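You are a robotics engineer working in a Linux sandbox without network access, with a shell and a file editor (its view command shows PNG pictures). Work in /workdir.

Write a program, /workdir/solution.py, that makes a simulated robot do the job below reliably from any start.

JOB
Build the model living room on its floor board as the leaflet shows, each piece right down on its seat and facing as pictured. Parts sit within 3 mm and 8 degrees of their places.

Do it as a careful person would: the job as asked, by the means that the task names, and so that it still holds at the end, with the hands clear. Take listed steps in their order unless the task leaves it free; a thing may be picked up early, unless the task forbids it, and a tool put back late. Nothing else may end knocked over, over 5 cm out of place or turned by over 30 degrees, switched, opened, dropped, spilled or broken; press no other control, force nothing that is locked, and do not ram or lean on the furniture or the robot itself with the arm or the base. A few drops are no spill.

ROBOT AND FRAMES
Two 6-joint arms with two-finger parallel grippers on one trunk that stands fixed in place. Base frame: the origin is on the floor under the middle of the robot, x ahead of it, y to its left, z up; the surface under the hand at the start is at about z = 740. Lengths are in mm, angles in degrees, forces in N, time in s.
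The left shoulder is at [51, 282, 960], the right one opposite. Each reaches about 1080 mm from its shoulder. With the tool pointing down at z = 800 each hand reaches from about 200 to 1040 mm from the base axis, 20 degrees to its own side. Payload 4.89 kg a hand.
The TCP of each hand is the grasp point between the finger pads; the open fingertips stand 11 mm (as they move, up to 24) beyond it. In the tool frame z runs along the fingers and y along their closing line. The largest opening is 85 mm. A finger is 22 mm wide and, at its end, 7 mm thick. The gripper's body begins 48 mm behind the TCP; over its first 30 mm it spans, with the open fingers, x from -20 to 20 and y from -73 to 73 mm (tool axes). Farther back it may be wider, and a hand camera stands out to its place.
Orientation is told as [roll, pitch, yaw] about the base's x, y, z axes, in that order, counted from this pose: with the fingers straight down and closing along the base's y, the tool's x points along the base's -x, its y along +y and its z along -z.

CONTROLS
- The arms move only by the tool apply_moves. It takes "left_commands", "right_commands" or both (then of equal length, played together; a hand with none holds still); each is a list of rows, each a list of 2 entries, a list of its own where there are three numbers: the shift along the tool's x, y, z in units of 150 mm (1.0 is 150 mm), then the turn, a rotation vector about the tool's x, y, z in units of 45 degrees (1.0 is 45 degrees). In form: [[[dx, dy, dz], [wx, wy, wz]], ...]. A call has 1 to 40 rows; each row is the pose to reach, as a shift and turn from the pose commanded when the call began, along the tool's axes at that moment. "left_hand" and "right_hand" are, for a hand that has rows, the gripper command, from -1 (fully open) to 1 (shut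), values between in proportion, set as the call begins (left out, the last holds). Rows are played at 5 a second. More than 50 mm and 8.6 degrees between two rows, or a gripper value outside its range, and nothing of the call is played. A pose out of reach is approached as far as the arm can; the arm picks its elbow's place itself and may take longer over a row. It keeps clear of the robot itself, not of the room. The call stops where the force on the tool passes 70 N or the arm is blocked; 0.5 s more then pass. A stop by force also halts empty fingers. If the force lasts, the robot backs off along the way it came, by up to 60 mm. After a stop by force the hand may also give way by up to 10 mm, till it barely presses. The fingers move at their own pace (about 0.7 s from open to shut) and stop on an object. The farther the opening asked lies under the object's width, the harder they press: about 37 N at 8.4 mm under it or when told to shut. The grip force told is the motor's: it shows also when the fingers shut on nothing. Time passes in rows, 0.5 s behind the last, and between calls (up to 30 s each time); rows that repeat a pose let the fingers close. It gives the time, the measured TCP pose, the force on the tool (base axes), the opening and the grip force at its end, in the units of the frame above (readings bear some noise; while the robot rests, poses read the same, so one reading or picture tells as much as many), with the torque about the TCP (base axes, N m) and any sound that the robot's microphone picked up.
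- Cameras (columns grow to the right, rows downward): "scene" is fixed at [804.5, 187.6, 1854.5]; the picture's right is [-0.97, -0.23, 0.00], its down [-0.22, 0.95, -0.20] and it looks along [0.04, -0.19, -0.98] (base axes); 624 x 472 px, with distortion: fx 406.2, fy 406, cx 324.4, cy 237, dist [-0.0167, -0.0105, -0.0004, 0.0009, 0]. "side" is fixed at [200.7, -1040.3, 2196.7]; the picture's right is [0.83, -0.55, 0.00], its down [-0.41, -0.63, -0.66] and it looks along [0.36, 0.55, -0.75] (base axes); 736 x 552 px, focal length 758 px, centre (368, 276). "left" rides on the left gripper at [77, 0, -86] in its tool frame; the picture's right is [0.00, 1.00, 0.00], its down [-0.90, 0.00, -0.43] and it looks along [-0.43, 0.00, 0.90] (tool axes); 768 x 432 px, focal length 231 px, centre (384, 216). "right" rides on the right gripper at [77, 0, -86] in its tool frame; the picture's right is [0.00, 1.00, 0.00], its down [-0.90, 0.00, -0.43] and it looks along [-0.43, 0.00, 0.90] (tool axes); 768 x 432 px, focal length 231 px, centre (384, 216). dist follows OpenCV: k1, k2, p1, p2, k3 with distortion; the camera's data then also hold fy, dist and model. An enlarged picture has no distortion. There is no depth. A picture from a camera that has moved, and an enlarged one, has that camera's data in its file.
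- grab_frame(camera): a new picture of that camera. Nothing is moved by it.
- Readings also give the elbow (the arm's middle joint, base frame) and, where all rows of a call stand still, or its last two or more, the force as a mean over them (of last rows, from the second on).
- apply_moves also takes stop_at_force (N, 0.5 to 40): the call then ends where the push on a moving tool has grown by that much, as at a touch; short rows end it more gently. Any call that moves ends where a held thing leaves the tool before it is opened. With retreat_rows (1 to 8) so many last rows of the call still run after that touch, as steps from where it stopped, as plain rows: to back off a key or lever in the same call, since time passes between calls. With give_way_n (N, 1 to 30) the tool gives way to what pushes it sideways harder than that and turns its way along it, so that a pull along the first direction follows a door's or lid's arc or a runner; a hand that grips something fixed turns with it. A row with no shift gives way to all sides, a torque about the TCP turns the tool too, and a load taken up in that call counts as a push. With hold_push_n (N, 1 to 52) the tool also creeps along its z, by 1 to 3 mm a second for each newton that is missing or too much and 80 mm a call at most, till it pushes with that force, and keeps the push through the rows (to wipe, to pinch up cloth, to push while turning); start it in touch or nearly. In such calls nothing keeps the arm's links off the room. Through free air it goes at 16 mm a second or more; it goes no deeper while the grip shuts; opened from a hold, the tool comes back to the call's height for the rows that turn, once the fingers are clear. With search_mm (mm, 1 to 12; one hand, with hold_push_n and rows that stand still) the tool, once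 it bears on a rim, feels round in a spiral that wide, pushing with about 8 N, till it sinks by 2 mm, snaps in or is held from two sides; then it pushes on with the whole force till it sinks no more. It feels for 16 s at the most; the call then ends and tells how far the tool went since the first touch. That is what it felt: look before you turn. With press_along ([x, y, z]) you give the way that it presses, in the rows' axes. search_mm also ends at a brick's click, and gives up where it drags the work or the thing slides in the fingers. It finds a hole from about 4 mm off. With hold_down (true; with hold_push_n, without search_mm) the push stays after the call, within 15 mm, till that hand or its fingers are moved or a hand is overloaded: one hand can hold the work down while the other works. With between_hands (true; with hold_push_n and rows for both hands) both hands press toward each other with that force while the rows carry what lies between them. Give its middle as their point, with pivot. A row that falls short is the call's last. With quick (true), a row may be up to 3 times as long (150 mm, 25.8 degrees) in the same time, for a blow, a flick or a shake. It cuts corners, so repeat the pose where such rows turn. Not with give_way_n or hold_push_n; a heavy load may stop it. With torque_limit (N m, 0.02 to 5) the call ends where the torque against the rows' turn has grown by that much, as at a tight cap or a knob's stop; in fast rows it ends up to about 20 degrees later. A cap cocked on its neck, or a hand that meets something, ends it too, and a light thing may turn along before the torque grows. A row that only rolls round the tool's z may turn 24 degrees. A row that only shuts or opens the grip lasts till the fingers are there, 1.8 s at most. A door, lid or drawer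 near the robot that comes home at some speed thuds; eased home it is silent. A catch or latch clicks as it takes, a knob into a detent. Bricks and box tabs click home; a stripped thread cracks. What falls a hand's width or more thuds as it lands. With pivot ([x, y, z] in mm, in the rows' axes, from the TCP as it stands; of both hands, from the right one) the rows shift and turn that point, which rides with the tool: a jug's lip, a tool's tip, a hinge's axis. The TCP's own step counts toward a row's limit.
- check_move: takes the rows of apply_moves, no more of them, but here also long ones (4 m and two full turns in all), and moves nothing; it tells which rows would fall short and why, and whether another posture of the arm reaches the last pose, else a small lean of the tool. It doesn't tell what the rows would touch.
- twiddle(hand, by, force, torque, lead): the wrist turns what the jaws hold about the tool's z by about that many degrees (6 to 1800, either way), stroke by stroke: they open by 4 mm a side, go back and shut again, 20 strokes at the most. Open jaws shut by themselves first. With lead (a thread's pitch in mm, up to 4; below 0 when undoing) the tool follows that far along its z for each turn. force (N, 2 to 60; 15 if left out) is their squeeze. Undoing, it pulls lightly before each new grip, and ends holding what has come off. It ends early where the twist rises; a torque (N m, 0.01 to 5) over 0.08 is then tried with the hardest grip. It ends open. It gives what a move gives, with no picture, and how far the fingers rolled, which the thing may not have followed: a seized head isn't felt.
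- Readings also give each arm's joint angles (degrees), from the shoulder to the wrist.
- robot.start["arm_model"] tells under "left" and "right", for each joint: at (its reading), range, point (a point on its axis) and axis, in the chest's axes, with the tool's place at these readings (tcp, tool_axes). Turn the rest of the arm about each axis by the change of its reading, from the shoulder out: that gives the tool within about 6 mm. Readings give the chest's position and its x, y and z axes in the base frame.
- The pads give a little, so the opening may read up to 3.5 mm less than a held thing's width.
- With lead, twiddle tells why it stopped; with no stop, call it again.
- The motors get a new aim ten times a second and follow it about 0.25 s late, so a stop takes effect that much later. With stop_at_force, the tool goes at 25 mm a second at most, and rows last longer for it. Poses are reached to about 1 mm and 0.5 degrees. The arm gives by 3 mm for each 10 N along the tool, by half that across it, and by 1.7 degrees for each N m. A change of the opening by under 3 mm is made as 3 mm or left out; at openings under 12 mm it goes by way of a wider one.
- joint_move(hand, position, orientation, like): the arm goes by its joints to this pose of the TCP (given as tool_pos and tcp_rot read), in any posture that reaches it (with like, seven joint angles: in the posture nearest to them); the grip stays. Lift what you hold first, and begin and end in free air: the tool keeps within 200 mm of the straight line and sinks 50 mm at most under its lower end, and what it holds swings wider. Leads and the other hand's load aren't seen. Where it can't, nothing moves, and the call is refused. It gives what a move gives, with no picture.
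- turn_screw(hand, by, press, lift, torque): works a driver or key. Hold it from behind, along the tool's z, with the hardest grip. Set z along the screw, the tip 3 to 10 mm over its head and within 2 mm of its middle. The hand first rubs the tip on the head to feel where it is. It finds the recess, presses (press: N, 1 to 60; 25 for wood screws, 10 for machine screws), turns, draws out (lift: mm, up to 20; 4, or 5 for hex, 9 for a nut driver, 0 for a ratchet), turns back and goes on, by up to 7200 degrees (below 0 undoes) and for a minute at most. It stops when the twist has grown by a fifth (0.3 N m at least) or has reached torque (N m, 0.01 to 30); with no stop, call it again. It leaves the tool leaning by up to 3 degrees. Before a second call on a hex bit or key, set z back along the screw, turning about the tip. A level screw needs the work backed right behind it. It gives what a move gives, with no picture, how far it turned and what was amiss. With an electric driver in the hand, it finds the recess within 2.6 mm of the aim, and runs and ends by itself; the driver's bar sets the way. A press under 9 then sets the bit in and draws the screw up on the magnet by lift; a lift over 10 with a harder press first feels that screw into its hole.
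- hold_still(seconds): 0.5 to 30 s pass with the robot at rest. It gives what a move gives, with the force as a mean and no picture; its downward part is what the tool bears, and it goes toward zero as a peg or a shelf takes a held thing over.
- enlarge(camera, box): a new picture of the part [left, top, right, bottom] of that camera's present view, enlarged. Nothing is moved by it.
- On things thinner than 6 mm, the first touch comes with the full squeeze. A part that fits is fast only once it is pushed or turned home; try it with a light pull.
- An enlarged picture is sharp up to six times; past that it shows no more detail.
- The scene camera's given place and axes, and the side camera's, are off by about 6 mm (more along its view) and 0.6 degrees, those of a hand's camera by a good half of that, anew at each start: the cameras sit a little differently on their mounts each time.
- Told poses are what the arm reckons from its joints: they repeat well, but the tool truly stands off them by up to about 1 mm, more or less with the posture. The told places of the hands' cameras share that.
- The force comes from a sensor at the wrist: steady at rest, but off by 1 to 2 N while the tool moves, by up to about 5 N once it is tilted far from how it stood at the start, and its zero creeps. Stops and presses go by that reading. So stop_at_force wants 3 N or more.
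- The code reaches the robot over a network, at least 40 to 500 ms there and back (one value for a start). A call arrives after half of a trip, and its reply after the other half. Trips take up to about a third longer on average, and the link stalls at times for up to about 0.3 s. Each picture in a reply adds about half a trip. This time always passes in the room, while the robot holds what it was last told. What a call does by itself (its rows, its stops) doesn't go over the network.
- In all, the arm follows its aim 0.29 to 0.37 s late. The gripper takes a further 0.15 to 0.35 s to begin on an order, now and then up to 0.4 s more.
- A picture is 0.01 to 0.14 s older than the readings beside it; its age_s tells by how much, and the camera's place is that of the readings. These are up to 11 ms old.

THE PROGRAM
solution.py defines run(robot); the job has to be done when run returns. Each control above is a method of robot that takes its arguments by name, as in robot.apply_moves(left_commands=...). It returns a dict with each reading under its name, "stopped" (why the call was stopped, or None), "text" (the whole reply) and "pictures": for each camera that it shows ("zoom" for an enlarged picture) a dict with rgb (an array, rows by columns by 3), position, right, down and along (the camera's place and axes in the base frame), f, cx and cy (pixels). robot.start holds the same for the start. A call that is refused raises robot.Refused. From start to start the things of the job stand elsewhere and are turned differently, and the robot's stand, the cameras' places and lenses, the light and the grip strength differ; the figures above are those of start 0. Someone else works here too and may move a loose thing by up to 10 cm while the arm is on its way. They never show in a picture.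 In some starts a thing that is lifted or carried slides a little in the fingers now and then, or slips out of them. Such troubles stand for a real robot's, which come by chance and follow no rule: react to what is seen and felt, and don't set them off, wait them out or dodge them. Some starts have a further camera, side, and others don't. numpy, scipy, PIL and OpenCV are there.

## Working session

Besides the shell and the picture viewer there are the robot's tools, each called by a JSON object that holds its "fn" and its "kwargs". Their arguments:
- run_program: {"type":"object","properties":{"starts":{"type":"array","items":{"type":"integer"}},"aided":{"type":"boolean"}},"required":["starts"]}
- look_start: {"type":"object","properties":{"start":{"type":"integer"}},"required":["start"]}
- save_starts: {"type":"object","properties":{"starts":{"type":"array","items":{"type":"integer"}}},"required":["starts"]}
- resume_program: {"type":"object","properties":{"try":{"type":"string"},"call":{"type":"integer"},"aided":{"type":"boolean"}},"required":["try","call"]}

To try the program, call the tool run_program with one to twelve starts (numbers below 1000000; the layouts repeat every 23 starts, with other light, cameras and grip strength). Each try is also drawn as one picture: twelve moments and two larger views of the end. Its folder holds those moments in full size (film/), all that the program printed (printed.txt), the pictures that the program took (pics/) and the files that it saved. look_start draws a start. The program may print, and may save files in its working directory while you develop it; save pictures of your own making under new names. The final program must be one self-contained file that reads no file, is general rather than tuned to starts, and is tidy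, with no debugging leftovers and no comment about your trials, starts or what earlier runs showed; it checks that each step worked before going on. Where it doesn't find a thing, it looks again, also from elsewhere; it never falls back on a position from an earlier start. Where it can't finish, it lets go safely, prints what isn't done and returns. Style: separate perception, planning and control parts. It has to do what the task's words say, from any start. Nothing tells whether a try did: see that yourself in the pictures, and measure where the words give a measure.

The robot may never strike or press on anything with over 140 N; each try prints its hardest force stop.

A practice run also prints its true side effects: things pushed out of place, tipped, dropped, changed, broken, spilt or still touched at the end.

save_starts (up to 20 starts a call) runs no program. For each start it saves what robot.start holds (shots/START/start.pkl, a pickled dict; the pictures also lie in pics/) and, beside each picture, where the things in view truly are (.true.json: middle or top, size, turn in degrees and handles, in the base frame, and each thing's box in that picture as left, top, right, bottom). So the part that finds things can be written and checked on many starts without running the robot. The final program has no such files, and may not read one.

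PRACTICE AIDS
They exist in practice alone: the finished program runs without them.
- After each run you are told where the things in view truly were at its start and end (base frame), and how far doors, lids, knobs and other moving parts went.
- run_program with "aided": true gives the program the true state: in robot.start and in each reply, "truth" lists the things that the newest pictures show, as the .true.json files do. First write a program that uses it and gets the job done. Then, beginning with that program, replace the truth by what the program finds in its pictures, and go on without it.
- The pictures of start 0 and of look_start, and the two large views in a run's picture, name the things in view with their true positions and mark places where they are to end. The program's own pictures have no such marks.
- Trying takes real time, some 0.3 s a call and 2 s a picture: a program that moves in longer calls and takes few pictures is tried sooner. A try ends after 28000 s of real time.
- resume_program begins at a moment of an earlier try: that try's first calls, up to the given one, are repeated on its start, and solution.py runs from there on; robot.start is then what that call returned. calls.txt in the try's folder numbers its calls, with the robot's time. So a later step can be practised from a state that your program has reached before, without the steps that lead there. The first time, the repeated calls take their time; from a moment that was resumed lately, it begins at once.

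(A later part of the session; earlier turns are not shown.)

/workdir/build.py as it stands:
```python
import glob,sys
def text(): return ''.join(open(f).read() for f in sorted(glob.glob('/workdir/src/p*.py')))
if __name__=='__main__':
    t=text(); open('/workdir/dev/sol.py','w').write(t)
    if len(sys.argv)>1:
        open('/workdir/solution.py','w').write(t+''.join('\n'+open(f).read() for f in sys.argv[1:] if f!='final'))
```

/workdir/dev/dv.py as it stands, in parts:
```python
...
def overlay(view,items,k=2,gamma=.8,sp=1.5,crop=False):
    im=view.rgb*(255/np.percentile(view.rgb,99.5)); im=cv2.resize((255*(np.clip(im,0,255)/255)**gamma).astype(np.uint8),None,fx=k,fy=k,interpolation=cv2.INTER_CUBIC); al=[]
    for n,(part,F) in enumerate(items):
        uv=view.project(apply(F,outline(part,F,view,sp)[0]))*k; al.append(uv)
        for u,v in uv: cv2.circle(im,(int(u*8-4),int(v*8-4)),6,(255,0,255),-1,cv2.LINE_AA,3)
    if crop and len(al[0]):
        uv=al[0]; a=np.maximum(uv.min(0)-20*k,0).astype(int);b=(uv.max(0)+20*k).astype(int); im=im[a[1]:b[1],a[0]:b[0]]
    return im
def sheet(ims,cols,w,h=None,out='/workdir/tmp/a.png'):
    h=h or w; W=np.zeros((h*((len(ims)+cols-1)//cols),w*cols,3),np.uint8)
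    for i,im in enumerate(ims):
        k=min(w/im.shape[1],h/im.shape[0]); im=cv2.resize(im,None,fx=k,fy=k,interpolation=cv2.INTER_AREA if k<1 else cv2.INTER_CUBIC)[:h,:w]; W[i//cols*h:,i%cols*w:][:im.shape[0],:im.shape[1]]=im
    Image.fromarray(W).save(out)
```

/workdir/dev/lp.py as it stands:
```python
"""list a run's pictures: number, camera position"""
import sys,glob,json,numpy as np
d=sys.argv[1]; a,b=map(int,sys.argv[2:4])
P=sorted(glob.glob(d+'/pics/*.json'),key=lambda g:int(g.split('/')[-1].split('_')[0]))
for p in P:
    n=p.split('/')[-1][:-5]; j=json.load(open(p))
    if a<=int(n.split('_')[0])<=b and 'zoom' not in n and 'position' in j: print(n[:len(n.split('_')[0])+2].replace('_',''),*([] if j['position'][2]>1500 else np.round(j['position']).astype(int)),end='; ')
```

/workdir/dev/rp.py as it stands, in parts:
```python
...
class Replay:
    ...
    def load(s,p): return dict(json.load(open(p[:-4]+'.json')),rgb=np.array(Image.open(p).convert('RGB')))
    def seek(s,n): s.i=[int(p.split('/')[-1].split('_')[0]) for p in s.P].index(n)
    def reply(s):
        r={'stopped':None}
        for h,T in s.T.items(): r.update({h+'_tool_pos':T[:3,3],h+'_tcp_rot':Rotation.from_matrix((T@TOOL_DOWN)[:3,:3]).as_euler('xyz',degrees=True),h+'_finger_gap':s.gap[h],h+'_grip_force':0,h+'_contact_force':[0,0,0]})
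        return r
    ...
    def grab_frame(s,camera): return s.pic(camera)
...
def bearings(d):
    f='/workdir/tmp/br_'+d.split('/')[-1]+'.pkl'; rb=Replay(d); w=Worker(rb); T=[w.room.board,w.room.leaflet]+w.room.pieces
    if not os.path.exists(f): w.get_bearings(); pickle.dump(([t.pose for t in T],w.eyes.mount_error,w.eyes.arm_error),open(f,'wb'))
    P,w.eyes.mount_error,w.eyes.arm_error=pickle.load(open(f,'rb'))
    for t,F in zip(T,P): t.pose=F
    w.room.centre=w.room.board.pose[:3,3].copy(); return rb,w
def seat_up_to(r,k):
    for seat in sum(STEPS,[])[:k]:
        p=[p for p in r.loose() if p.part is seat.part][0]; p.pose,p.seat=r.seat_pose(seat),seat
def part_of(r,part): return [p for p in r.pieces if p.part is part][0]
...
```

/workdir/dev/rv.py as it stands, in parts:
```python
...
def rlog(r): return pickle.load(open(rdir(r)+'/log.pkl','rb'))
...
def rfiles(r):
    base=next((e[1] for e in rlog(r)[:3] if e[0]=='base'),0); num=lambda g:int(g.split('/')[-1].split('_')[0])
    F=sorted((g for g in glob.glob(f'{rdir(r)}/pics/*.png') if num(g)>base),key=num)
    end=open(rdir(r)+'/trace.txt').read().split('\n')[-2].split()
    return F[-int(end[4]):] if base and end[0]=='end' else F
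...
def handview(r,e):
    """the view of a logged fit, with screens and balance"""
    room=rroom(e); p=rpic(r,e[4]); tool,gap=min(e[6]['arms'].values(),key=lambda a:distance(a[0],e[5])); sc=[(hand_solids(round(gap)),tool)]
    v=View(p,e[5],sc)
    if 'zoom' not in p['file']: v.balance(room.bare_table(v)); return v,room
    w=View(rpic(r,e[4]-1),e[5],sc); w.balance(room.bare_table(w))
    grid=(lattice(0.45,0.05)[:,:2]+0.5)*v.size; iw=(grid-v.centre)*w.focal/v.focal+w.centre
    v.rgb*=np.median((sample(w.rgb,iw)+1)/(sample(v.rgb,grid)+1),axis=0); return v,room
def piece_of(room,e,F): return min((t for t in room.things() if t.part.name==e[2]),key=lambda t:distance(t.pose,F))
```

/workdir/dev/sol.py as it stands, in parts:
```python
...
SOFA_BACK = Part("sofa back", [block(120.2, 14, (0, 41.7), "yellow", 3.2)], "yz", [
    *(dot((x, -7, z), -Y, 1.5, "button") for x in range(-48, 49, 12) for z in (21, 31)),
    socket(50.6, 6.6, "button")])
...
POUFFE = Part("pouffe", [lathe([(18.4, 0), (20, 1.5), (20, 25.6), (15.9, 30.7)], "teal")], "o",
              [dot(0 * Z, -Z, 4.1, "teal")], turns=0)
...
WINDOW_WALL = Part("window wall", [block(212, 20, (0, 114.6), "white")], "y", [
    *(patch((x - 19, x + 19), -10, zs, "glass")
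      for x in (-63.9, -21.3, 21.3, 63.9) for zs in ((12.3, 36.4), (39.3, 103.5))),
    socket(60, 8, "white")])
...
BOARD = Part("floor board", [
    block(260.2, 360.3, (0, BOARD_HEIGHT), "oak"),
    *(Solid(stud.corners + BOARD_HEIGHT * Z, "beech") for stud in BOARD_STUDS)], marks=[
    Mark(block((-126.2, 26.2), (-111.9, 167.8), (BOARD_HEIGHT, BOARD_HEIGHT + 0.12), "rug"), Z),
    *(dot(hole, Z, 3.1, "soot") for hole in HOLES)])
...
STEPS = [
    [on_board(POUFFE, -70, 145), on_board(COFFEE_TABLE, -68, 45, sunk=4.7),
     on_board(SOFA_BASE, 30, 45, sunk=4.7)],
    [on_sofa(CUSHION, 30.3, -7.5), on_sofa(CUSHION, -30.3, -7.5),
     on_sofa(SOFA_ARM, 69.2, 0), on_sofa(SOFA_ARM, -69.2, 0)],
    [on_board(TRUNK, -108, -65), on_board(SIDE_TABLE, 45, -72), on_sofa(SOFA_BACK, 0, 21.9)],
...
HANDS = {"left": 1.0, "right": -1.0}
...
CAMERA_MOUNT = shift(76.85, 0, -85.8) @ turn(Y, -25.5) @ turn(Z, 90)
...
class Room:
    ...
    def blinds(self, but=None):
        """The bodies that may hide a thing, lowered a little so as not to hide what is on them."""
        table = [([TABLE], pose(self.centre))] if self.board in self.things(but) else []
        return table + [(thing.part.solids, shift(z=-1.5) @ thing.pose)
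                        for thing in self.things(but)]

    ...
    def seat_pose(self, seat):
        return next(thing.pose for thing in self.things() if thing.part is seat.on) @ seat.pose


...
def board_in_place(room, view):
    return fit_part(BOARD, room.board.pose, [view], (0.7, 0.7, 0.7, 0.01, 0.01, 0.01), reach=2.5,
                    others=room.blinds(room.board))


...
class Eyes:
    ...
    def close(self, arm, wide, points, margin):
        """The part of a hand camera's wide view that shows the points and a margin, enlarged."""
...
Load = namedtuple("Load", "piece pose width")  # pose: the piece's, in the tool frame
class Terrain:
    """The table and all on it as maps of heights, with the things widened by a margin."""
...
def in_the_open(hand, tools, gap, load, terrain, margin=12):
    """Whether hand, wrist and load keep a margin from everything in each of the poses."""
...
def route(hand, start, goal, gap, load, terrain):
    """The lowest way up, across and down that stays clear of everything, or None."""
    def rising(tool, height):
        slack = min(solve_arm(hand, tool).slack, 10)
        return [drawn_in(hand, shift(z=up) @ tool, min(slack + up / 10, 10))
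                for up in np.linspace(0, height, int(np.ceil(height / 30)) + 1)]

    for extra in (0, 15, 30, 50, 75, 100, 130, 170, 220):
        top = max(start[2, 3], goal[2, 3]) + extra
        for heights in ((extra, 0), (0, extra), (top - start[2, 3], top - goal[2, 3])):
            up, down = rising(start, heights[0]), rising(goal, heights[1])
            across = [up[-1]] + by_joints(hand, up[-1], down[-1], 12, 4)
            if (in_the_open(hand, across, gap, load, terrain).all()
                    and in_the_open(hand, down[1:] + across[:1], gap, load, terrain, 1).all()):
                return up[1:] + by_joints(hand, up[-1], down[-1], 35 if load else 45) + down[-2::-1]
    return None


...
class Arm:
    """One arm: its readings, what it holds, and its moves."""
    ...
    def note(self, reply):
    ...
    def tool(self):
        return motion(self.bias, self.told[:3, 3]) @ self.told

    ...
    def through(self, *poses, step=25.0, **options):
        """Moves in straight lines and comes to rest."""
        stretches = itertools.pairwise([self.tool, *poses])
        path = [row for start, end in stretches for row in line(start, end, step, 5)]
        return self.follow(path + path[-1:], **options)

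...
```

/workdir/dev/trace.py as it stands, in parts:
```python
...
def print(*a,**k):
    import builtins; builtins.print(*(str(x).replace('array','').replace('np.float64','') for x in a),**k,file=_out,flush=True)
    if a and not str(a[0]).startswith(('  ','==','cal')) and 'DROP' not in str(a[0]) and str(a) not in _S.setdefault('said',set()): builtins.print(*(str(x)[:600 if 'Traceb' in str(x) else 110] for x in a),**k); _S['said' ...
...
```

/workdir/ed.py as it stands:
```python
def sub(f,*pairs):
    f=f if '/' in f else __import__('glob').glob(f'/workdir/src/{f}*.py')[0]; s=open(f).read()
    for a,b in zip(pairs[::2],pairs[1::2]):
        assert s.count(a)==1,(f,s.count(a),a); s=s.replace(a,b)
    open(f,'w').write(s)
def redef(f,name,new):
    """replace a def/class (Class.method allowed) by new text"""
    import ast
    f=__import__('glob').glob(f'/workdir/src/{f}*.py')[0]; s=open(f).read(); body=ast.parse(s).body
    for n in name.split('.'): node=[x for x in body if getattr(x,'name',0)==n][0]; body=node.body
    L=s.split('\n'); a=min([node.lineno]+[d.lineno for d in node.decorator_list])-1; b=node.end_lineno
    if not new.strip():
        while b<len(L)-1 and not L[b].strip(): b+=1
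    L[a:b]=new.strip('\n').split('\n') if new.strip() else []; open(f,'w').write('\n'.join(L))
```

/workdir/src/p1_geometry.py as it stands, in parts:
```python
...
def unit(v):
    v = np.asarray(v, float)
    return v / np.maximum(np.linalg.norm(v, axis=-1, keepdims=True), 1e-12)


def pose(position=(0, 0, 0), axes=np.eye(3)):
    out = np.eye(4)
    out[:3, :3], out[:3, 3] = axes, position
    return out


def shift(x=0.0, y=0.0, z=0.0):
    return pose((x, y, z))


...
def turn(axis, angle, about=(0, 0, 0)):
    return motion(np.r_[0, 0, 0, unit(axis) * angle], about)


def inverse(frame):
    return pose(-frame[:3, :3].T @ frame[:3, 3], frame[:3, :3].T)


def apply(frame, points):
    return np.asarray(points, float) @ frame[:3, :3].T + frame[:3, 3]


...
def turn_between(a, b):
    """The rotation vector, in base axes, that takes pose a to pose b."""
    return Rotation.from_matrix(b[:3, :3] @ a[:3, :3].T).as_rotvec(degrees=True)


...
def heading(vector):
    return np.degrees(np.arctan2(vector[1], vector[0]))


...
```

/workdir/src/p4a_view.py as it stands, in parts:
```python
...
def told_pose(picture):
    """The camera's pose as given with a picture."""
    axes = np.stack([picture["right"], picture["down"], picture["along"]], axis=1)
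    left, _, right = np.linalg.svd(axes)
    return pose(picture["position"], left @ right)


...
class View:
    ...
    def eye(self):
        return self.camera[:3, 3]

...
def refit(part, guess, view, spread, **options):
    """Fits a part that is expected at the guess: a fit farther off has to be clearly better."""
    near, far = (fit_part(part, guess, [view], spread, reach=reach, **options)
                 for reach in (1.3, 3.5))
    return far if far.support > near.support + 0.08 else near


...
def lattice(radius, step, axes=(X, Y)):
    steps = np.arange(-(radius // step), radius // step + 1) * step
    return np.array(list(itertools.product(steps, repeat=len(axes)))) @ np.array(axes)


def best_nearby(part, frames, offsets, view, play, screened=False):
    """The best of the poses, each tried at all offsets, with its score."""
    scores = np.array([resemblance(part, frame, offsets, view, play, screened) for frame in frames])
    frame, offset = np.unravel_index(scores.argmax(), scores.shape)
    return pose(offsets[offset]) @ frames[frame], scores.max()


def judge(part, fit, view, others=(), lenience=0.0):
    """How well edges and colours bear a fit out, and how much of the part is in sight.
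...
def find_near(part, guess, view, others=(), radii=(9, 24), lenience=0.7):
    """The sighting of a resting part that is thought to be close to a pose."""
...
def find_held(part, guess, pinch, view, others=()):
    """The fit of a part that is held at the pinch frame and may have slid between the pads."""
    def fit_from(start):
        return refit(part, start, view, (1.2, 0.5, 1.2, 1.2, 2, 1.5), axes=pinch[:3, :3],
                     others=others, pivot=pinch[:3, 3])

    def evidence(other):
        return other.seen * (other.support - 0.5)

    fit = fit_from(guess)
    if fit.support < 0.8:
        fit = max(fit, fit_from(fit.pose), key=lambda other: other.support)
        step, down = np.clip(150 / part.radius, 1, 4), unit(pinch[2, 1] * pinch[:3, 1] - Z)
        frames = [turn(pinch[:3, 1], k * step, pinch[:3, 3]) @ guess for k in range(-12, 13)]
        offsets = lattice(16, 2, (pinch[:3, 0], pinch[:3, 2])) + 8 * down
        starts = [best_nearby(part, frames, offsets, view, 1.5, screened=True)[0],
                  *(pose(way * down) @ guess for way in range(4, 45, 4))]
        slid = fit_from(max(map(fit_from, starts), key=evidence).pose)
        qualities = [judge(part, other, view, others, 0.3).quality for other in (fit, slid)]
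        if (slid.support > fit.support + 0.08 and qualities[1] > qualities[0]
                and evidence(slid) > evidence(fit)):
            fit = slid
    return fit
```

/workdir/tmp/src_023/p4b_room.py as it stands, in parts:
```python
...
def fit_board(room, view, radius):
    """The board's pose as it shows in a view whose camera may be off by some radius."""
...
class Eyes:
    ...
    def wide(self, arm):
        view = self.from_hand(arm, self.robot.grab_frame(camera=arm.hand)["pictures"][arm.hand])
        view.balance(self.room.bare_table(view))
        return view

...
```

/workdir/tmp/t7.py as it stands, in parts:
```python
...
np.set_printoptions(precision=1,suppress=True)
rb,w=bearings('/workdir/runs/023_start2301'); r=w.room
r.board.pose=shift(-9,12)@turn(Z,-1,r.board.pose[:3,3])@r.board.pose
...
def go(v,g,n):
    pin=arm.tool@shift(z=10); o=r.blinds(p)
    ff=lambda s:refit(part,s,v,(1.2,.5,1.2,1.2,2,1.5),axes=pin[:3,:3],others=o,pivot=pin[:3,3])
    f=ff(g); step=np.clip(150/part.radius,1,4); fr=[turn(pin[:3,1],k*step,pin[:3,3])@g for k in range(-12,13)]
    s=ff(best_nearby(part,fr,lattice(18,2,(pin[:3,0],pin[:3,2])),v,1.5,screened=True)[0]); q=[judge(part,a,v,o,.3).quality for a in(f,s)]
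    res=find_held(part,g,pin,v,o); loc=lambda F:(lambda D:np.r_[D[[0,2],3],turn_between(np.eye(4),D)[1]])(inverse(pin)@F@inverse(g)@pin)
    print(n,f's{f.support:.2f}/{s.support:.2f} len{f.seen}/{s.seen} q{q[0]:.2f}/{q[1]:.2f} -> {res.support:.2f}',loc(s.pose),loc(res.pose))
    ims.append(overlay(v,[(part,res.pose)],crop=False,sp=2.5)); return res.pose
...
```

View /workdir/tmp/a.png

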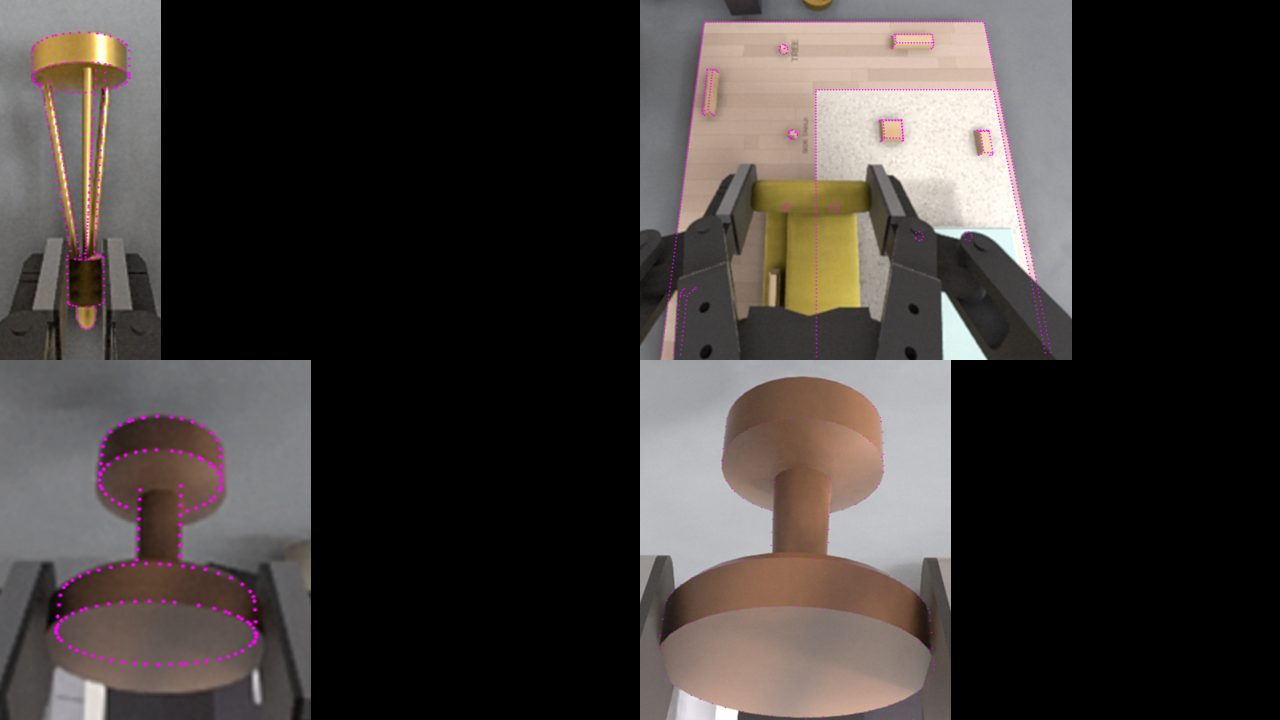

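```bash
cd /workdir && cat > dev/sl.py <<'EOF'
"""synthetic slides on logged (wide, close) pairs"""
import sys; sys.path.insert(0,'dev')
from rv import *
def cands(part,guess,pinch,view,others):
    ff=lambda s:refit(part,s,view,(1.2,.5,1.2,1.2,2,1.5),axes=pinch[:3,:3],others=others,pivot=pinch[:3,3])
    fit=ff(guess)
    if fit.support>=.8: return fit,None,ff
    fit=max(fit,ff(fit.pose),key=lambda o:o.support)
    step,down=np.clip(150/part.radius,1,4),unit(pinch[2,1]*pinch[:3,1]-Z)
    fr=[turn(pinch[:3,1],k*step,pinch[:3,3])@guess for k in range(-12,13)]; ax=(pinch[:3,0],pinch[:3,2]); off=lattice(16,2,ax)+8*down
    bn=lambda f,o:best_nearby(part,f,o,view,1.5,screened=True)[0]
    return fit,dict(old=lambda:[bn(fr,lattice(18,2,ax))],grav=lambda:[bn(fr,off)]+[pose(w*down)@guess for w in range(4,45,4)],
      both=lambda:[bn(fr[k:k+5],off) for k in range(0,25,5)]+[pose(w*down)@guess for w in range(4,45,4)]),ff
def held(kind,margin,part,guess,pinch,view,others):
    fit,C,ff=cands(part,guess,pinch,view,others)
    if not C: return fit
    ev=lambda o:o.seen*(o.support-.5); s=max(map(ff,C[kind]()),key=ev)
    if kind!='old': s=ff(s.pose)
    q=[judge(part,o,view,others,.3).quality for o in(fit,s)]
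    return s if s.support>fit.support+margin and q[1]>q[0] and ev(s)>ev(fit) else fit
V={'old':functools.partial(held,'old',.08),'grav':functools.partial(held,'grav',.13),'both':functools.partial(held,'both',.13)}
if os.environ.get('CUR'): V={'cur':find_held}
for d in sys.argv[1:]:
    r=d.split('/')[-1].replace('start','').lstrip('0'); L=[e for e in rlog(r) if e[0]=='fit' and e[1]=='held']; rng=np.random.default_rng(int(r.split('_')[1])); done=set()
    for a,b in list(zip(L,L[1:]))[::-1]:
        if b[4]!=a[4]+1 or a[2] in done or 'zoom' not in rfiles(r)[b[4]-1]: continue
        done.add(a[2]); (v,room),(c,_)=handview(r,a),handview(r,b); pin=a[6]['pinch']; T=b[3]; p=piece_of(room,a,a[6]['guess']); o=room.blinds(p)
        down=unit(pin[2,1]*pin[:3,1]-Z); way=rng.choice([3,5,8,12,17]); ang=rng.normal()*min(5,250/p.part.radius)
        g=pose(-way*down+rng.normal()*np.cross(down,pin[:3,1]))@turn(pin[:3,1],ang,pin[:3,3])@T; out=[]
        for k,f in V.items():
            F=f(p.part,f(p.part,g,pin,v,o).pose,pin,c,o); e=(F.pose-T)[:3,3]; out+=[np.hypot(*e[:2]),e[2],F.support]
        print(r,a[4],a[2].replace(' ','_'),way,round(ang),*np.round(out,2),flush=True)
EOF
export OMP_NUM_THREADS=1; time (ls -d runs/017_start{41,42,43,46,58,63} runs/019_start{38,45,51,56} | xargs -P 2 -n 5 python3 dev/sl.py > tmp/sl.txt 2>&1); cat > dev/sls.py <<'EOF'
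import numpy as np,sys
R=[l.split() for l in open(sys.argv[1])]; A=np.array([r[5:] for r in R],float).reshape(len(R),-1,3)
bad=(A[...,0]>2)|(abs(A[...,1])>2.5); print(len(R),'bad',bad.sum(0),'xy>4',(A[...,0]>4).sum(0),'z>5',(abs(A[...,1])>5).sum(0),'lost',(A[...,2]<.45).sum(0))
for r,b in zip(R,bad):
    if b[-1]: print(*r[:5],*r[-3:],end=' | ')
EOF
python3 dev/sls.py tmp/sl.txt
```

```text
147 bad [44 21 22] xy>4 [25  4  5] z>5 [24  6  5] lost [0 0 0]
17_41 185 window_wall 17 1 2.8 -15.8 0.91 | 17_41 174 fireplace_wall 3 0 2.44 1.24 0.95 | 17_63 191 fireplace_wall 12 4 4.98 -1.95 0.91 | 17_63 166 tree 8 7 1.36 -2.79 0.82 | 17_41 149 tree 17 6 2.29 -4.77 0.8 | 17_63 139 sofa_back 8 0 1.4 3.25 0.83 | 17_41 71 seat_cushion 5 10 2.39 2.33 0.88 | 19_38 809 sofa_back 5 1 17.54 -2.19 0.96 | 17_42 179 fireplace_wall 8 0 9.17 5.71 0.91 | 17_42 154 tree 8 4 2.36 -5.21 0.82 | 19_38 492 fireplace_wall 17 3 10.7 -0.84 0.78 | 19_38 432 tree 5 -9 2.18 -4.31 0.87 | 17_43 121 trunk 8 2 1.39 6.5 0.76 | 17_46 181 fireplace_wall 17 0 3.11 -1.87 0.93 | 19_51 183 sofa_back 5 6 1.73 2.86 0.81 | 17_46 93 sofa_arm 17 -2 2.85 -1.61 0.89 | 17_46 26 pouffe 12 8 0.61 3.09 0.85 | 19_56 440 fireplace_wall 5 2 3.21 3.45 0.89 | 17_58 183 window_wall 5 -3 2.07 -3.09 0.94 | 17_58 172 fireplace_wall 17 2 8.16 -3.8 0.87 | 19_56 393 tree 3 -3 2.5 -5.02 0.74 | 19_56 206 sofa_arm 12 4 1.07 -2.92 0.94 | 
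real	2m34.619s
user	5m1.000s
sys	0m1.153s
```

```bash
cd /workdir && sed -i 's/slid.support > fit.support + 0.08/slid.support > fit.support + 0.13/' src/p4a_view.py && python3 build.py && grep -n "^def fit_board" -A62 src/p4b_room.py | cut -d- -f2- ; ls runs/023_start2301/pics/*scene.png | xargs -n1 basename | tr '\n' ' '; python3 dev/lp.py runs/023_start2301 40 110; python3 dev/lp.py runs/023_start2301 240 300
```

```text
131:def fit_board(room, view, radius):
    """The board's pose as it shows in a view whose camera may be off by some radius."""
    frames = [turn(Z, angle, room.board.middle) @ room.board.pose for angle in (-1.5, 0, 1.5)]
    offsets = np.vstack([lattice(radius, 3) + k * radius / 3 * Z for k in range(-2, 3)])
    frame = best_nearby(BOARD, frames, offsets, view, 3.0, screened=True)[0]
    for reach in (7.0, 2.5):
        fit = fit_part(BOARD, frame, [view], (6, 6, 6, 0.5, 0.5, 1), reach=reach,
                       others=room.blinds(room.board))
        frame = fit.pose
    return fit


def by_its_rim(view, image, sheet, size, frame, radius):
    """The pose, within a radius of the frame, in which a rectangle's margin stands out best in
    the image from all round it; sheet is the rectangle's pose in that frame."""
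    def rim(grown):
        corners = np.array([X + Y, Y - X, -X - Y, X - Y, X + Y]) * (np.r_[size, 0] / 2 + grown)
        return np.vstack([np.linspace(a, b, 18)[1:-1] for a, b in itertools.pairwise(corners)])

    def contrast(turned, offsets):
        inside, outside = (sample(image, view.project(apply(turned @ sheet, rim(grown)), offsets))
                           for grown in (-4, 5))
        return np.tanh((inside - outside) / 0.4).mean(axis=1)

    for offsets, angles in ((lattice(radius, 4), range(-20, 21, 2)), (lattice(8, 1), (-1, 0, 1))):
        scores = np.array([contrast(frame @ turn(Z, angle), offsets) for angle in angles])
        angle, offset = np.unravel_index(scores.argmax(), scores.shape)
        frame = pose(offsets[offset]) @ frame @ turn(Z, angles[angle])
    return frame


def find_leaflet(room, view):
    """The pose of the leaflet, which stands somewhere behind the board."""
    light, sheet = np.log(view.smooth(1.5)[..., 0] + 1), LEAFLET_PLANE @ shift(z=155) @ turn(X, 90)
    behind = room.board.pose @ shift(220) @ turn(Z, -90)
    return by_its_rim(view, light, sheet, (424, 304), behind, 180)


def board_in_place(room, view):
    return fit_part(BOARD, room.board.pose, [view], (0.7, 0.7, 0.7, 0.01, 0.01, 0.01), reach=2.5,
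                    others=room.blinds(room.board))


def board_correction(room, view):
    """The small shift that takes things from where a hand's view shows them to where they are."""
    fit = board_in_place(room, view)
    trusted = fit.support > 0.5 and fit.seen > 150
    return room.board.pose @ inverse(fit.pose) if trusted else np.eye(4)


def follow_board(room, view, radius):
    """Tells whether the view shows that the board has been moved; follows it within a radius."""
    board, fit = room.board, board_in_place(room, view)
    if fit.support > 0.85 or fit.seen < 300:
        return False
    wood = np.maximum(view.likeness("oak"), view.likeness("rug"))
    guess = by_its_rim(view, wood, shift(z=BOARD_HEIGHT), BOARD.size[:2], board.pose, radius)
    riders, sightings = [piece for piece in room.pieces if piece.seat is not None], []
    for frame in (board.pose, guess):
        drift = shift(z=-1.5) @ frame @ inverse(board.pose)
        others = [(piece.part.solids, drift @ piece.pose) for piece in riders]
        sightings.append(find_near(BOARD, frame, view, others, [9], lenience=1))
    found = max(sightings, key=lambda sighting: sighting.quality)
000_scene.png 004_scene.png 072_scene.png 310_scene.png 564_scene.png 617_scene.png 043r 539 -374 941; 046r 648 -357 929; 050r 646 -355 930; 053r 699 -321 894; 059r 700 -321 873; 061r 722 89 895; 072s; 083l 497 144 928; 086l 617 -49 930; 088l 709 149 930; 091l 497 143 929; 094l 499 144 929; 097l 530 91 894; 103l 529 90 873; 105l 717 102 893; 241l 942 351 907; 246l 942 331 901; 248l 890 -86 956; 251l 891 -84 949; 257l 891 -57 965; 260l 726 393 928; 263l 841 480 875; 268l 842 477 864; 270l 894 142 919; 274l 894 144 914; 279l 894 148 939; 283r 772 -511 929; 287r 823 -515 886; 292r 823 -517 873; 294r 673 -125 892; 
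```

```bash
cd /workdir && grep -n "found = max(sightings, key" -A14 src/p4b_room.py | cut -d- -f2- | tail -14; cat > tmp/t9.py <<'EOF'
import sys; sys.path.insert(0,'dev')
from rp import *
np.set_printoptions(precision=1,suppress=True)
rb,w=bearings('/workdir/runs/023_start2301'); r=w.room; B0=r.board.pose.copy(); print(B0[:3,3],heading(B0[:3,0]))
r.board.pose=shift(-9,12)@turn(Z,-1,B0[:3,3])@B0
for p in r.pieces: p.pose=None
def at(n,h,gap):
    rb.seek(n); q=rb.load(rb.P[rb.i]); rb.T[h]=told_pose(q)@inverse(CAMERA_MOUNT); rb.gap[h]=gap; w.arms[h].note(rb.reply()); return w.eyes.wide(w.arms[h])
for p in rb.P:
    n,h=p.split('/')[-1][:-4].split('_'); n=int(n)
    if h in HANDS and 30<n<345:
        q=json.load(open(p[:-4]+'.json'))
        if not (-330<q['position'][1]<200 or n<62): continue
        f=fit_board(r,at(n,h,50),21)
        if f.support>.55: print(n,h[0],f'{f.support:.2f}',(f.pose-B0)[:3,3],heading(f.pose[:3,0]).round(1),end=' | ')
EOF
python3 tmp/t9.py
```

```text
    moved = (found.quality > max(fit.support + 0.1, SURE)
             and np.abs(apply(found.pose - board.pose, BOARD.hull.corners)).max() > 2)
    if moved:
        for thing in (*riders, board):
            thing.pose = found.pose @ inverse(board.pose) @ thing.pose
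    return moved or fit.support < 0.45


class Eyes:
    """Takes pictures and makes views of them, with the errors of the cameras taken out."""

    def __init__(self, robot, room):
        self.robot, self.room = robot, room
        self.lenses = robot.start["pictures"]
[865.8 -74.8 740.6] -0.007833254149056241
34 l 0.94 [-0.6 -0.7  0.4] 0.1 | 39 r 0.83 [-0.   0.6  0.1] -0.0 | 43 r 0.76 [ 3.1  3.7 -1.9] 0.1 | 46 r 0.84 [ 0.1  1.5 -0.1] 0.1 | 50 r 0.83 [-0.   1.2  0.1] 0.0 | 53 r 0.88 [0.4 1.1 0.6] -0.0 | 59 r 0.85 [0.5 1.2 0.4] -0.0 | 61 r 0.90 [-5.  13.6  0.5] -0.7 | 83 l 0.62 [-4.7 14.6  0.8] -0.8 | 86 l 0.98 [ 2.6 26.4 -8.9] -0.6 | 88 l 0.83 [-5.6 14.6  0.1] -0.7 | 91 l 0.58 [-4.8 14.5  0.8] -0.8 | 94 l 0.59 [-4.3 14.5  0.6] -0.9 | 97 l 0.83 [ 6.2 -4.6 -5.9] -1.1 | 103 l 0.89 [-2.9 18.   0.1] -0.9 | 105 l 0.76 [-5.9 14.7  0.3] -0.7 | 111 l 0.74 [-5.8 14.7  0.1] -0.7 | 115 r 0.64 [-4.3 15.6 -0.5] -0.8 | 120 l 0.70 [-5.  14.9 -0.2] -0.7 | 126 l 0.72 [-5.2 14.7  0.2] -0.7 | 128 l 0.69 [-5.5 35.6  0.2] -0.7 | 133 l 0.63 [-5.9  9.8  0.1] -0.7 | 141 r 1.00 [12.  15.2  7. ] -0.7 | 155 r 0.59 [-5.8 14.8  0.5] -0.7 | 170 l 0.72 [10.6 -8.1 -9.5] -0.8 | 181 r 0.79 [-7.2 14.6  2.1] -0.6 | 186 r 0.77 [ 4.  16.3 -9. ] -0.8 | 189 r 0.60 [-5.5  7.4  0.2] -0.7 | 194 r 0.74 [-5.5 15.   0.1] -0.7 | 226 l 0.69 [-5.7 14.9 -0.1] -0.7 | 229 l 0.71 [-5.6 14.9 -0.1] -0.6 | 234 l 0.71 [-5.6 14.9 -0.3] -0.7 | 248 l 0.81 [-5.5 15.1 -0. ] -0.7 | 251 l 0.82 [-5.6 15.3 -0.1] -0.7 | 257 l 0.79 [-5.9 15.5 -0.1] -0.7 | 270 l 0.71 [-6.  14.9 -0.4] -0.7 | 274 l 0.76 [-6.  14.8 -0.4] -0.7 | 279 l 0.72 [-5.8 14.8 -0. ] -0.7 | 294 r 0.83 [-5.4 15.1  0.6] -0.7 | 301 r 0.83 [-9.  12.7  0.7] -0.7 | 321 r 0.56 [-7.2 12.7 -0.4] -0.7 | 325 l 0.75 [-9.1 12.1  0.3] -0.7 | 330 l 0.83 [-1.8  8.5 -3. ] -0.4 | 332 l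 0.64 [-9.5 12.8  0.5] -0.8 | 338 l 0.71 [-9.6 12.4  0.2] -0.7 | 
```

```bash
cd /workdir && sed -n 44,56p runs/023_start2301/calls.txt | tr '\n' ';'; sed -n 262,273p runs/023_start2301/calls.txt | tr '\n' ';'; cat > tmp/t9.py <<'EOF'
import sys; sys.path.insert(0,'dev')
from rp import *
np.set_printoptions(precision=0,suppress=True)
rb,w=bearings('/workdir/runs/023_start2301'); r=w.room
def at(n,h,gap):
    rb.seek(n); q=rb.load(rb.P[rb.i]); rb.T[h]=told_pose(q)@inverse(CAMERA_MOUNT); rb.gap[h]=gap; w.arms[h].note(rb.reply()); return w.eyes.wide(w.arms[h])
a=w.arms['right']; p=part_of(r,POUFFE); v0=at(53,'right',58); v1=at(59,'right',40); A=a.tool; v2=at(61,'right',40); B=a.tool
load=Load(p,inverse(A)@shift(z=18)@p.pose,40); print(p.pose[:3,3],A[:3,2]*100,B[:3,2]*100)
print(*[(t@load.pose)[:3,3] for t in route('right',A,B,40,load,Terrain(r,p))])
sheet([overlay(v,[(BOARD,r.board.pose)],crop=False,sp=4) for v in (v0,v1,v2)],3,600,338)
EOF
python3 tmp/t9.py
```

```text
44 140.7 s grab_frame;45 140.8 s enlarge;46 143.7 s apply_moves;47 145.6 s apply_moves;48 147.0 s apply_moves;49 147.1 s grab_frame;50 151.1 s apply_moves;51 151.2 s grab_frame;52 151.6 s enlarge;53 154.1 s hold_still;54 155.9 s apply_moves;55 158.4 s apply_moves;56 163.7 s apply_moves;262 498.6 s grab_frame;263 504.0 s apply_moves;264 504.1 s grab_frame;265 504.3 s enlarge;266 507.6 s apply_moves;267 525.1 s apply_moves;268 526.6 s apply_moves;269 527.8 s apply_moves;270 527.9 s grab_frame;271 528.1 s enlarge;272 530.3 s hold_still;273 532.0 s apply_moves;[ 773. -342.  741.] [   0.    0. -100.] [   0.   -2. -100.]
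[ 773. -342.  781.] [ 786. -315.  782.] [ 798. -286.  782.] [ 808. -257.  783.] [ 816. -226.  783.] [ 822. -195.  783.] [ 826. -163.  784.] [ 828. -131.  784.] [828. -98. 783.] [826. -65. 783.] [822. -32. 783.] [815.   1. 782.] [807.  34. 782.] [796.  66. 781.]
```

View /workdir/tmp/a.png

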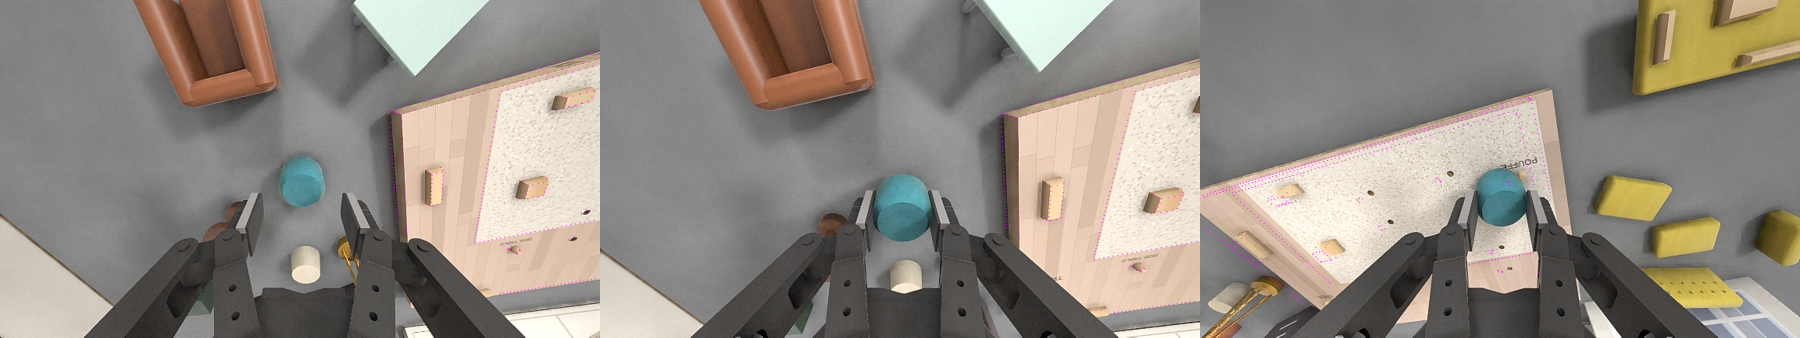

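```bash
cd /workdir && cat > tmp/x4.py <<'EOF'
def run(robot):
    a=Arm(robot,'right'); A=a.tool; B=pose((796,66,A[2,3]+23),A[:3,:3])
    a.through(shift(z=100)@A,shift(z=80)@B,B,step=40); robot.grab_frame(camera='right')
EOF
python3 build.py tmp/x4.py
```

```text
(no output)
```

{"fn": "resume_program", "kwargs": {"try": "023_start2301", "call": 49, "aided": true}}

```text
start 2301: the program ran to its end; ended at 151 s after 2 calls; force stops 0; side effects: model pouffe is still touched; picture: runs/033_start2301/film.png
truly, at the start (base frame, mm): model window wall middle [1043.0, 231.0, 797.0], turned -87.0 degrees; model fireplace wall middle [1069.0, -388.0, 797.0], turned -70.0 degrees; model sofa base middle [724.0, 249.0, 759.0], turned -92.0 degrees; model sofa arm middle [852.0, 387.0, 753.0], turned -83.0 degrees; model seat cushion middle [855.0, 183.0, 746.0], turned -115.0 degrees; model sofa arm middle [942.0, 331.0, 753.0], turned -86.0 degrees; model seat cushion middle [925.0, 239.0, 746.0], turned -90.0 degrees; model sofa back middle [986.0, 221.0, 761.0], turned -102.0 degrees; model coffee table middle [660.0, -230.0, 760.0], turned -56.0 degrees; model sideboard middle [976.0, -342.0, 775.0], turned -72.0 degrees; model armchair middle [664.0, -361.0, 766.0], turned -94.0 degrees; model trunk middle [898.0, -525.0, 755.0], turned -97.0 degrees; model pouffe middle [772.0, -342.0, 755.0], turned -78.0 degrees; model side table middle [798.0, -418.0, 762.0], turned -80.0 degrees; model tree middle [964.0, -481.0, 772.0], turned -93.0 degrees; model lamp stand middle [881.0, -311.0, 788.0], turned -87.0 degrees
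truly, at the end (base frame, mm): model window wall middle [1043.0, 231.0, 797.0], turned -87.0 degrees; model fireplace wall middle [1069.0, -388.0, 797.0], turned -70.0 degrees; model sofa base middle [724.0, 249.0, 759.0], turned -92.0 degrees; model sofa arm middle [852.0, 387.0, 753.0], turned -83.0 degrees; model seat cushion middle [855.0, 183.0, 746.0], turned -115.0 degrees; model sofa arm middle [942.0, 331.0, 753.0], turned -86.0 degrees; model seat cushion middle [925.0, 239.0, 746.0], turned -90.0 degrees; model sofa back middle [986.0, 221.0, 761.0], turned -102.0 degrees; model coffee table middle [660.0, -230.0, 760.0], turned -56.0 degrees; model sideboard middle [976.0, -342.0, 775.0], turned -72.0 degrees; model armchair middle [664.0, -361.0, 766.0], turned -94.0 degrees; model trunk middle [898.0, -525.0, 755.0], turned -97.0 degrees; model pouffe middle [794.0, 67.0, 795.0], turned -84.0 degrees; model side table middle [798.0, -418.0, 762.0], turned -80.0 degrees; model tree middle [964.0, -481.0, 772.0], turned -93.0 degrees; model lamp stand middle [881.0, -311.0, 788.0], turned -87.0 degrees
```

```bash
cd /workdir && cat > tmp/t9.py <<'EOF'
import sys; sys.path.insert(0,'dev')
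from rp import *
np.set_printoptions(precision=1,suppress=True)
rb,w=bearings('/workdir/runs/023_start2301'); r=w.room; B0=r.board.pose.copy()
rb.P=sorted(glob.glob('/workdir/runs/033_start2301/pics/*right.png'))[-1:]; rb.i=0; h='right'
q=rb.load(rb.P[0]); rb.T[h]=told_pose(q)@inverse(CAMERA_MOUNT); rb.gap[h]=40; w.arms[h].note(rb.reply()); f=fit_board(r,w.eyes.wide(w.arms[h]),21); print(rb.P,f.support,(f.pose-B0)[:3,3],heading(f.pose[:3,0]))
EOF
python3 tmp/t9.py
```

```text
['/workdir/runs/033_start2301/pics/062_right.png'] 0.8982826948480845 [ 0.1 -0.   0.5] -0.014828752806577113
```

```bash
cd /workdir && cat > tmp/e1.py <<'EOF'
from ed import *
sub('p5','''    """The lowest way up, across and down that stays clear of everything, or None."""
''','''    """The lowest way up, across and down that stays clear, even if a load sags; or None."""
''','''    for extra in (0, 15, 30, 50, 75, 100, 130, 170, 220):
''','''    sag = shift(z=-14 if load else 0)
    for extra in (0, 12, 24, 36, 50, 65, 80, 100, 130, 170, 220):
''','''            if (in_the_open(hand, across, gap, load, terrain).all()
''','''            if (in_the_open(hand, sag @ np.array(across), gap, load, terrain).all()
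''')
EOF
PYTHONPATH=. python3 tmp/e1.py; python3 build.py final; python3 dev/lint.py; export OMP_NUM_THREADS=1; seq 0 22 | timeout 560 xargs -P 2 -n 12 python3 dev/pl.py > tmp/pl.txt; grep -c start tmp/pl.txt; grep -E "None|NO PLAN" tmp/pl.txt | cut -c1-200
```

```text
never used: set()
long lines 0 lines 2726
23
```

```bash
cd /workdir && cat runs/023_start2304/printed.txt | cut -c1-150 | uniq | head -5; sed -n 322,338p runs/023_start2304/calls.txt | tr '\n' ';'; python3 dev/lp.py runs/023_start2304 355 380; python3 - <<'EOF'
import glob,cv2,numpy as np
from PIL import Image
F=[f for f in sorted(glob.glob('runs/023_start2304/pics/3[67]*.png')) if 366<int(f.split('/')[-1][:3])<379]; print(F)
ims=[cv2.resize(np.array(Image.open(f).convert('RGB')),(600,338)) for f in F[-3:]]
Image.fromarray(np.hstack(ims)).save('tmp/a.png')
EOF
```

```text
seat cushion: stopped in row 5 (right hand): the held thing left the tool; the commanded pose is now the measured one
sofa back: stopped in row 6 (right hand): the force on the tool changed by as much as was asked; the commanded pose now lies on the row's line, as far
fireplace wall: stopped in row 3 (right hand): the held thing left the tool; the commanded pose is now the measured one
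fireplace wall: there is no room to grip it
Not in place: fireplace wall.
322 664.0 s enlarge;323 668.5 s apply_moves;324 674.3 s apply_moves;325 674.5 s grab_frame;326 674.8 s enlarge;327 677.9 s apply_moves;328 679.9 s apply_moves;329 681.4 s apply_moves;330 681.7 s grab_frame;331 687.0 s apply_moves;332 687.2 s grab_frame;333 687.7 s enlarge;334 690.3 s apply_moves;335 692.0 s hold_still;336 693.9 s apply_moves;337 698.8 s apply_moves;338 704.3 s apply_moves;355l 626 310 832; 361l 500 195 936; 365r 626 68 867; 371r 625 83 849; 373r 917 -142 912; ['runs/023_start2304/pics/371_right.png', 'runs/023_start2304/pics/373_right.png', 'runs/023_start2304/pics/374_zoom.png']
```

View /workdir/tmp/a.png

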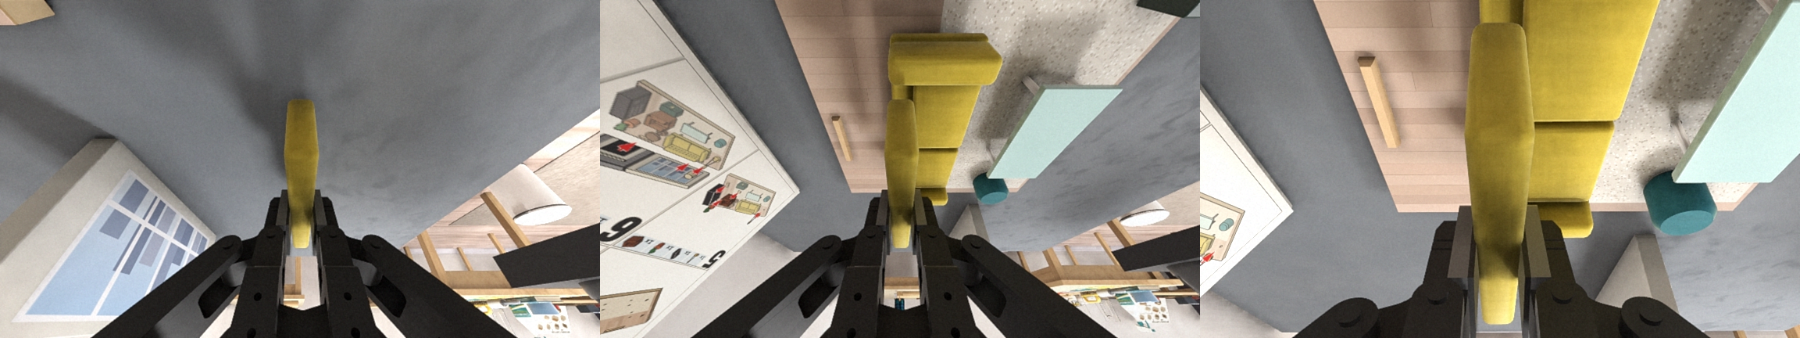

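```bash
cd /workdir && cat > tmp/t9.py <<'EOF'
import sys; sys.path.insert(0,'dev')
from rp import *
np.set_printoptions(precision=1,suppress=True)
rb,w=bearings('/workdir/runs/023_start2304'); r=w.room
seat_up_to(r,9); p=part_of(r,SOFA_BACK); h='right'; arm=w.arms[h]; part=p.part; part_of(r,WINDOW_WALL).pose=None
def at(n,gap):
    rb.seek(n); q=rb.load(rb.P[rb.i]); rb.T[h]=told_pose(q)@inverse(CAMERA_MOUNT); rb.gap[h]=gap; arm.note(rb.reply()); return w.eyes.wide(arm)
v=at(365,32); c=w.eyes.close(arm,v,p.corners,1); v=at(371,14); T=arm.tool; tip=apply(T,24*Z)
s=max((find_near(part,shift(tip[0],tip[1],r.table)@turn(Z,heading(T[:3,1])+a)@shift(x),c,[],(6,24)) for a in(90,-90) for x in(-30,0,30)),key=lambda s:s.quality); p.pose=s.pose; print(s.quality)
load=inverse(T)@shift(z=18)@p.pose; ims=[]; print(apply(inverse(load),24*Z))
def go(v,g,n):
    pin=arm.tool@shift(z=10); res=find_held(part,g,pin,v,r.blinds(p)); D=inverse(pin)@res.pose@inverse(g)@pin
    print(n,round(res.support,2),D[:3,3],turn_between(np.eye(4),D),(res.pose-g)[:3,3]); ims.append(overlay(v,[(part,res.pose)],crop=True,sp=2.5)); return res.pose
load=inverse(arm.tool)@go(v,arm.tool@load,371)
v=at(373,14); F=go(v,arm.tool@load,373); c=w.eyes.close(arm,v,p.corners,1); p.pose=F=go(c,F,374); f=board_in_place(r,v); print(f.support,f.seen,(f.pose-r.board.pose)[:3,3],(F-r.seat_pose(STEPS[2][2]))[:3,3])
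sheet(ims,3,400,400)
EOF
python3 tmp/t9.py
```

```text
0.9648246060057384
[ 5.5  0.3 22.7]
371 1.0 [0.2 0.4 1.1] [0.  0.3 0.1] [-0.4  0.1 -1.1]
373 0.97 [0.  0.1 0.1] [-0.   0.1  0.1] [-0.1 -0.  -0.1]
374 0.96 [ 0.1 -0.1 -0.1] [ 0.  -0.1  0. ] [ 0.1 -0.1  0.1]
0.76 687.5 [-0.1 -0.1 -0.2] [ 1.   0.9 34.3]
```

```bash
cd /workdir && python3 build.py dev/trace.py && cp -r src tmp/src_034 && cat dev/brief.sh dev/sec.sh | head -20
```

```text
#!/bin/bash
# brief.sh run_start pattern [count]: sections without routine lines
sh /workdir/dev/sec.sh "$@" | grep -v "^   \(board\|held\|near\)" | sed 's/  */ /g' | awk '!s[$0]++'
#!/bin/bash
# sec.sh run_start pattern [count]: sections of a trace
f=$(printf "/workdir/runs/%03d_start%s/trace.txt" ${1%_*} ${1#*_})
awk -v p="$2" -v n=${3:-1} '/^==/{on=($0~p); if(on)k++; if(k>n)exit} on' $f | cut -c1-150
```

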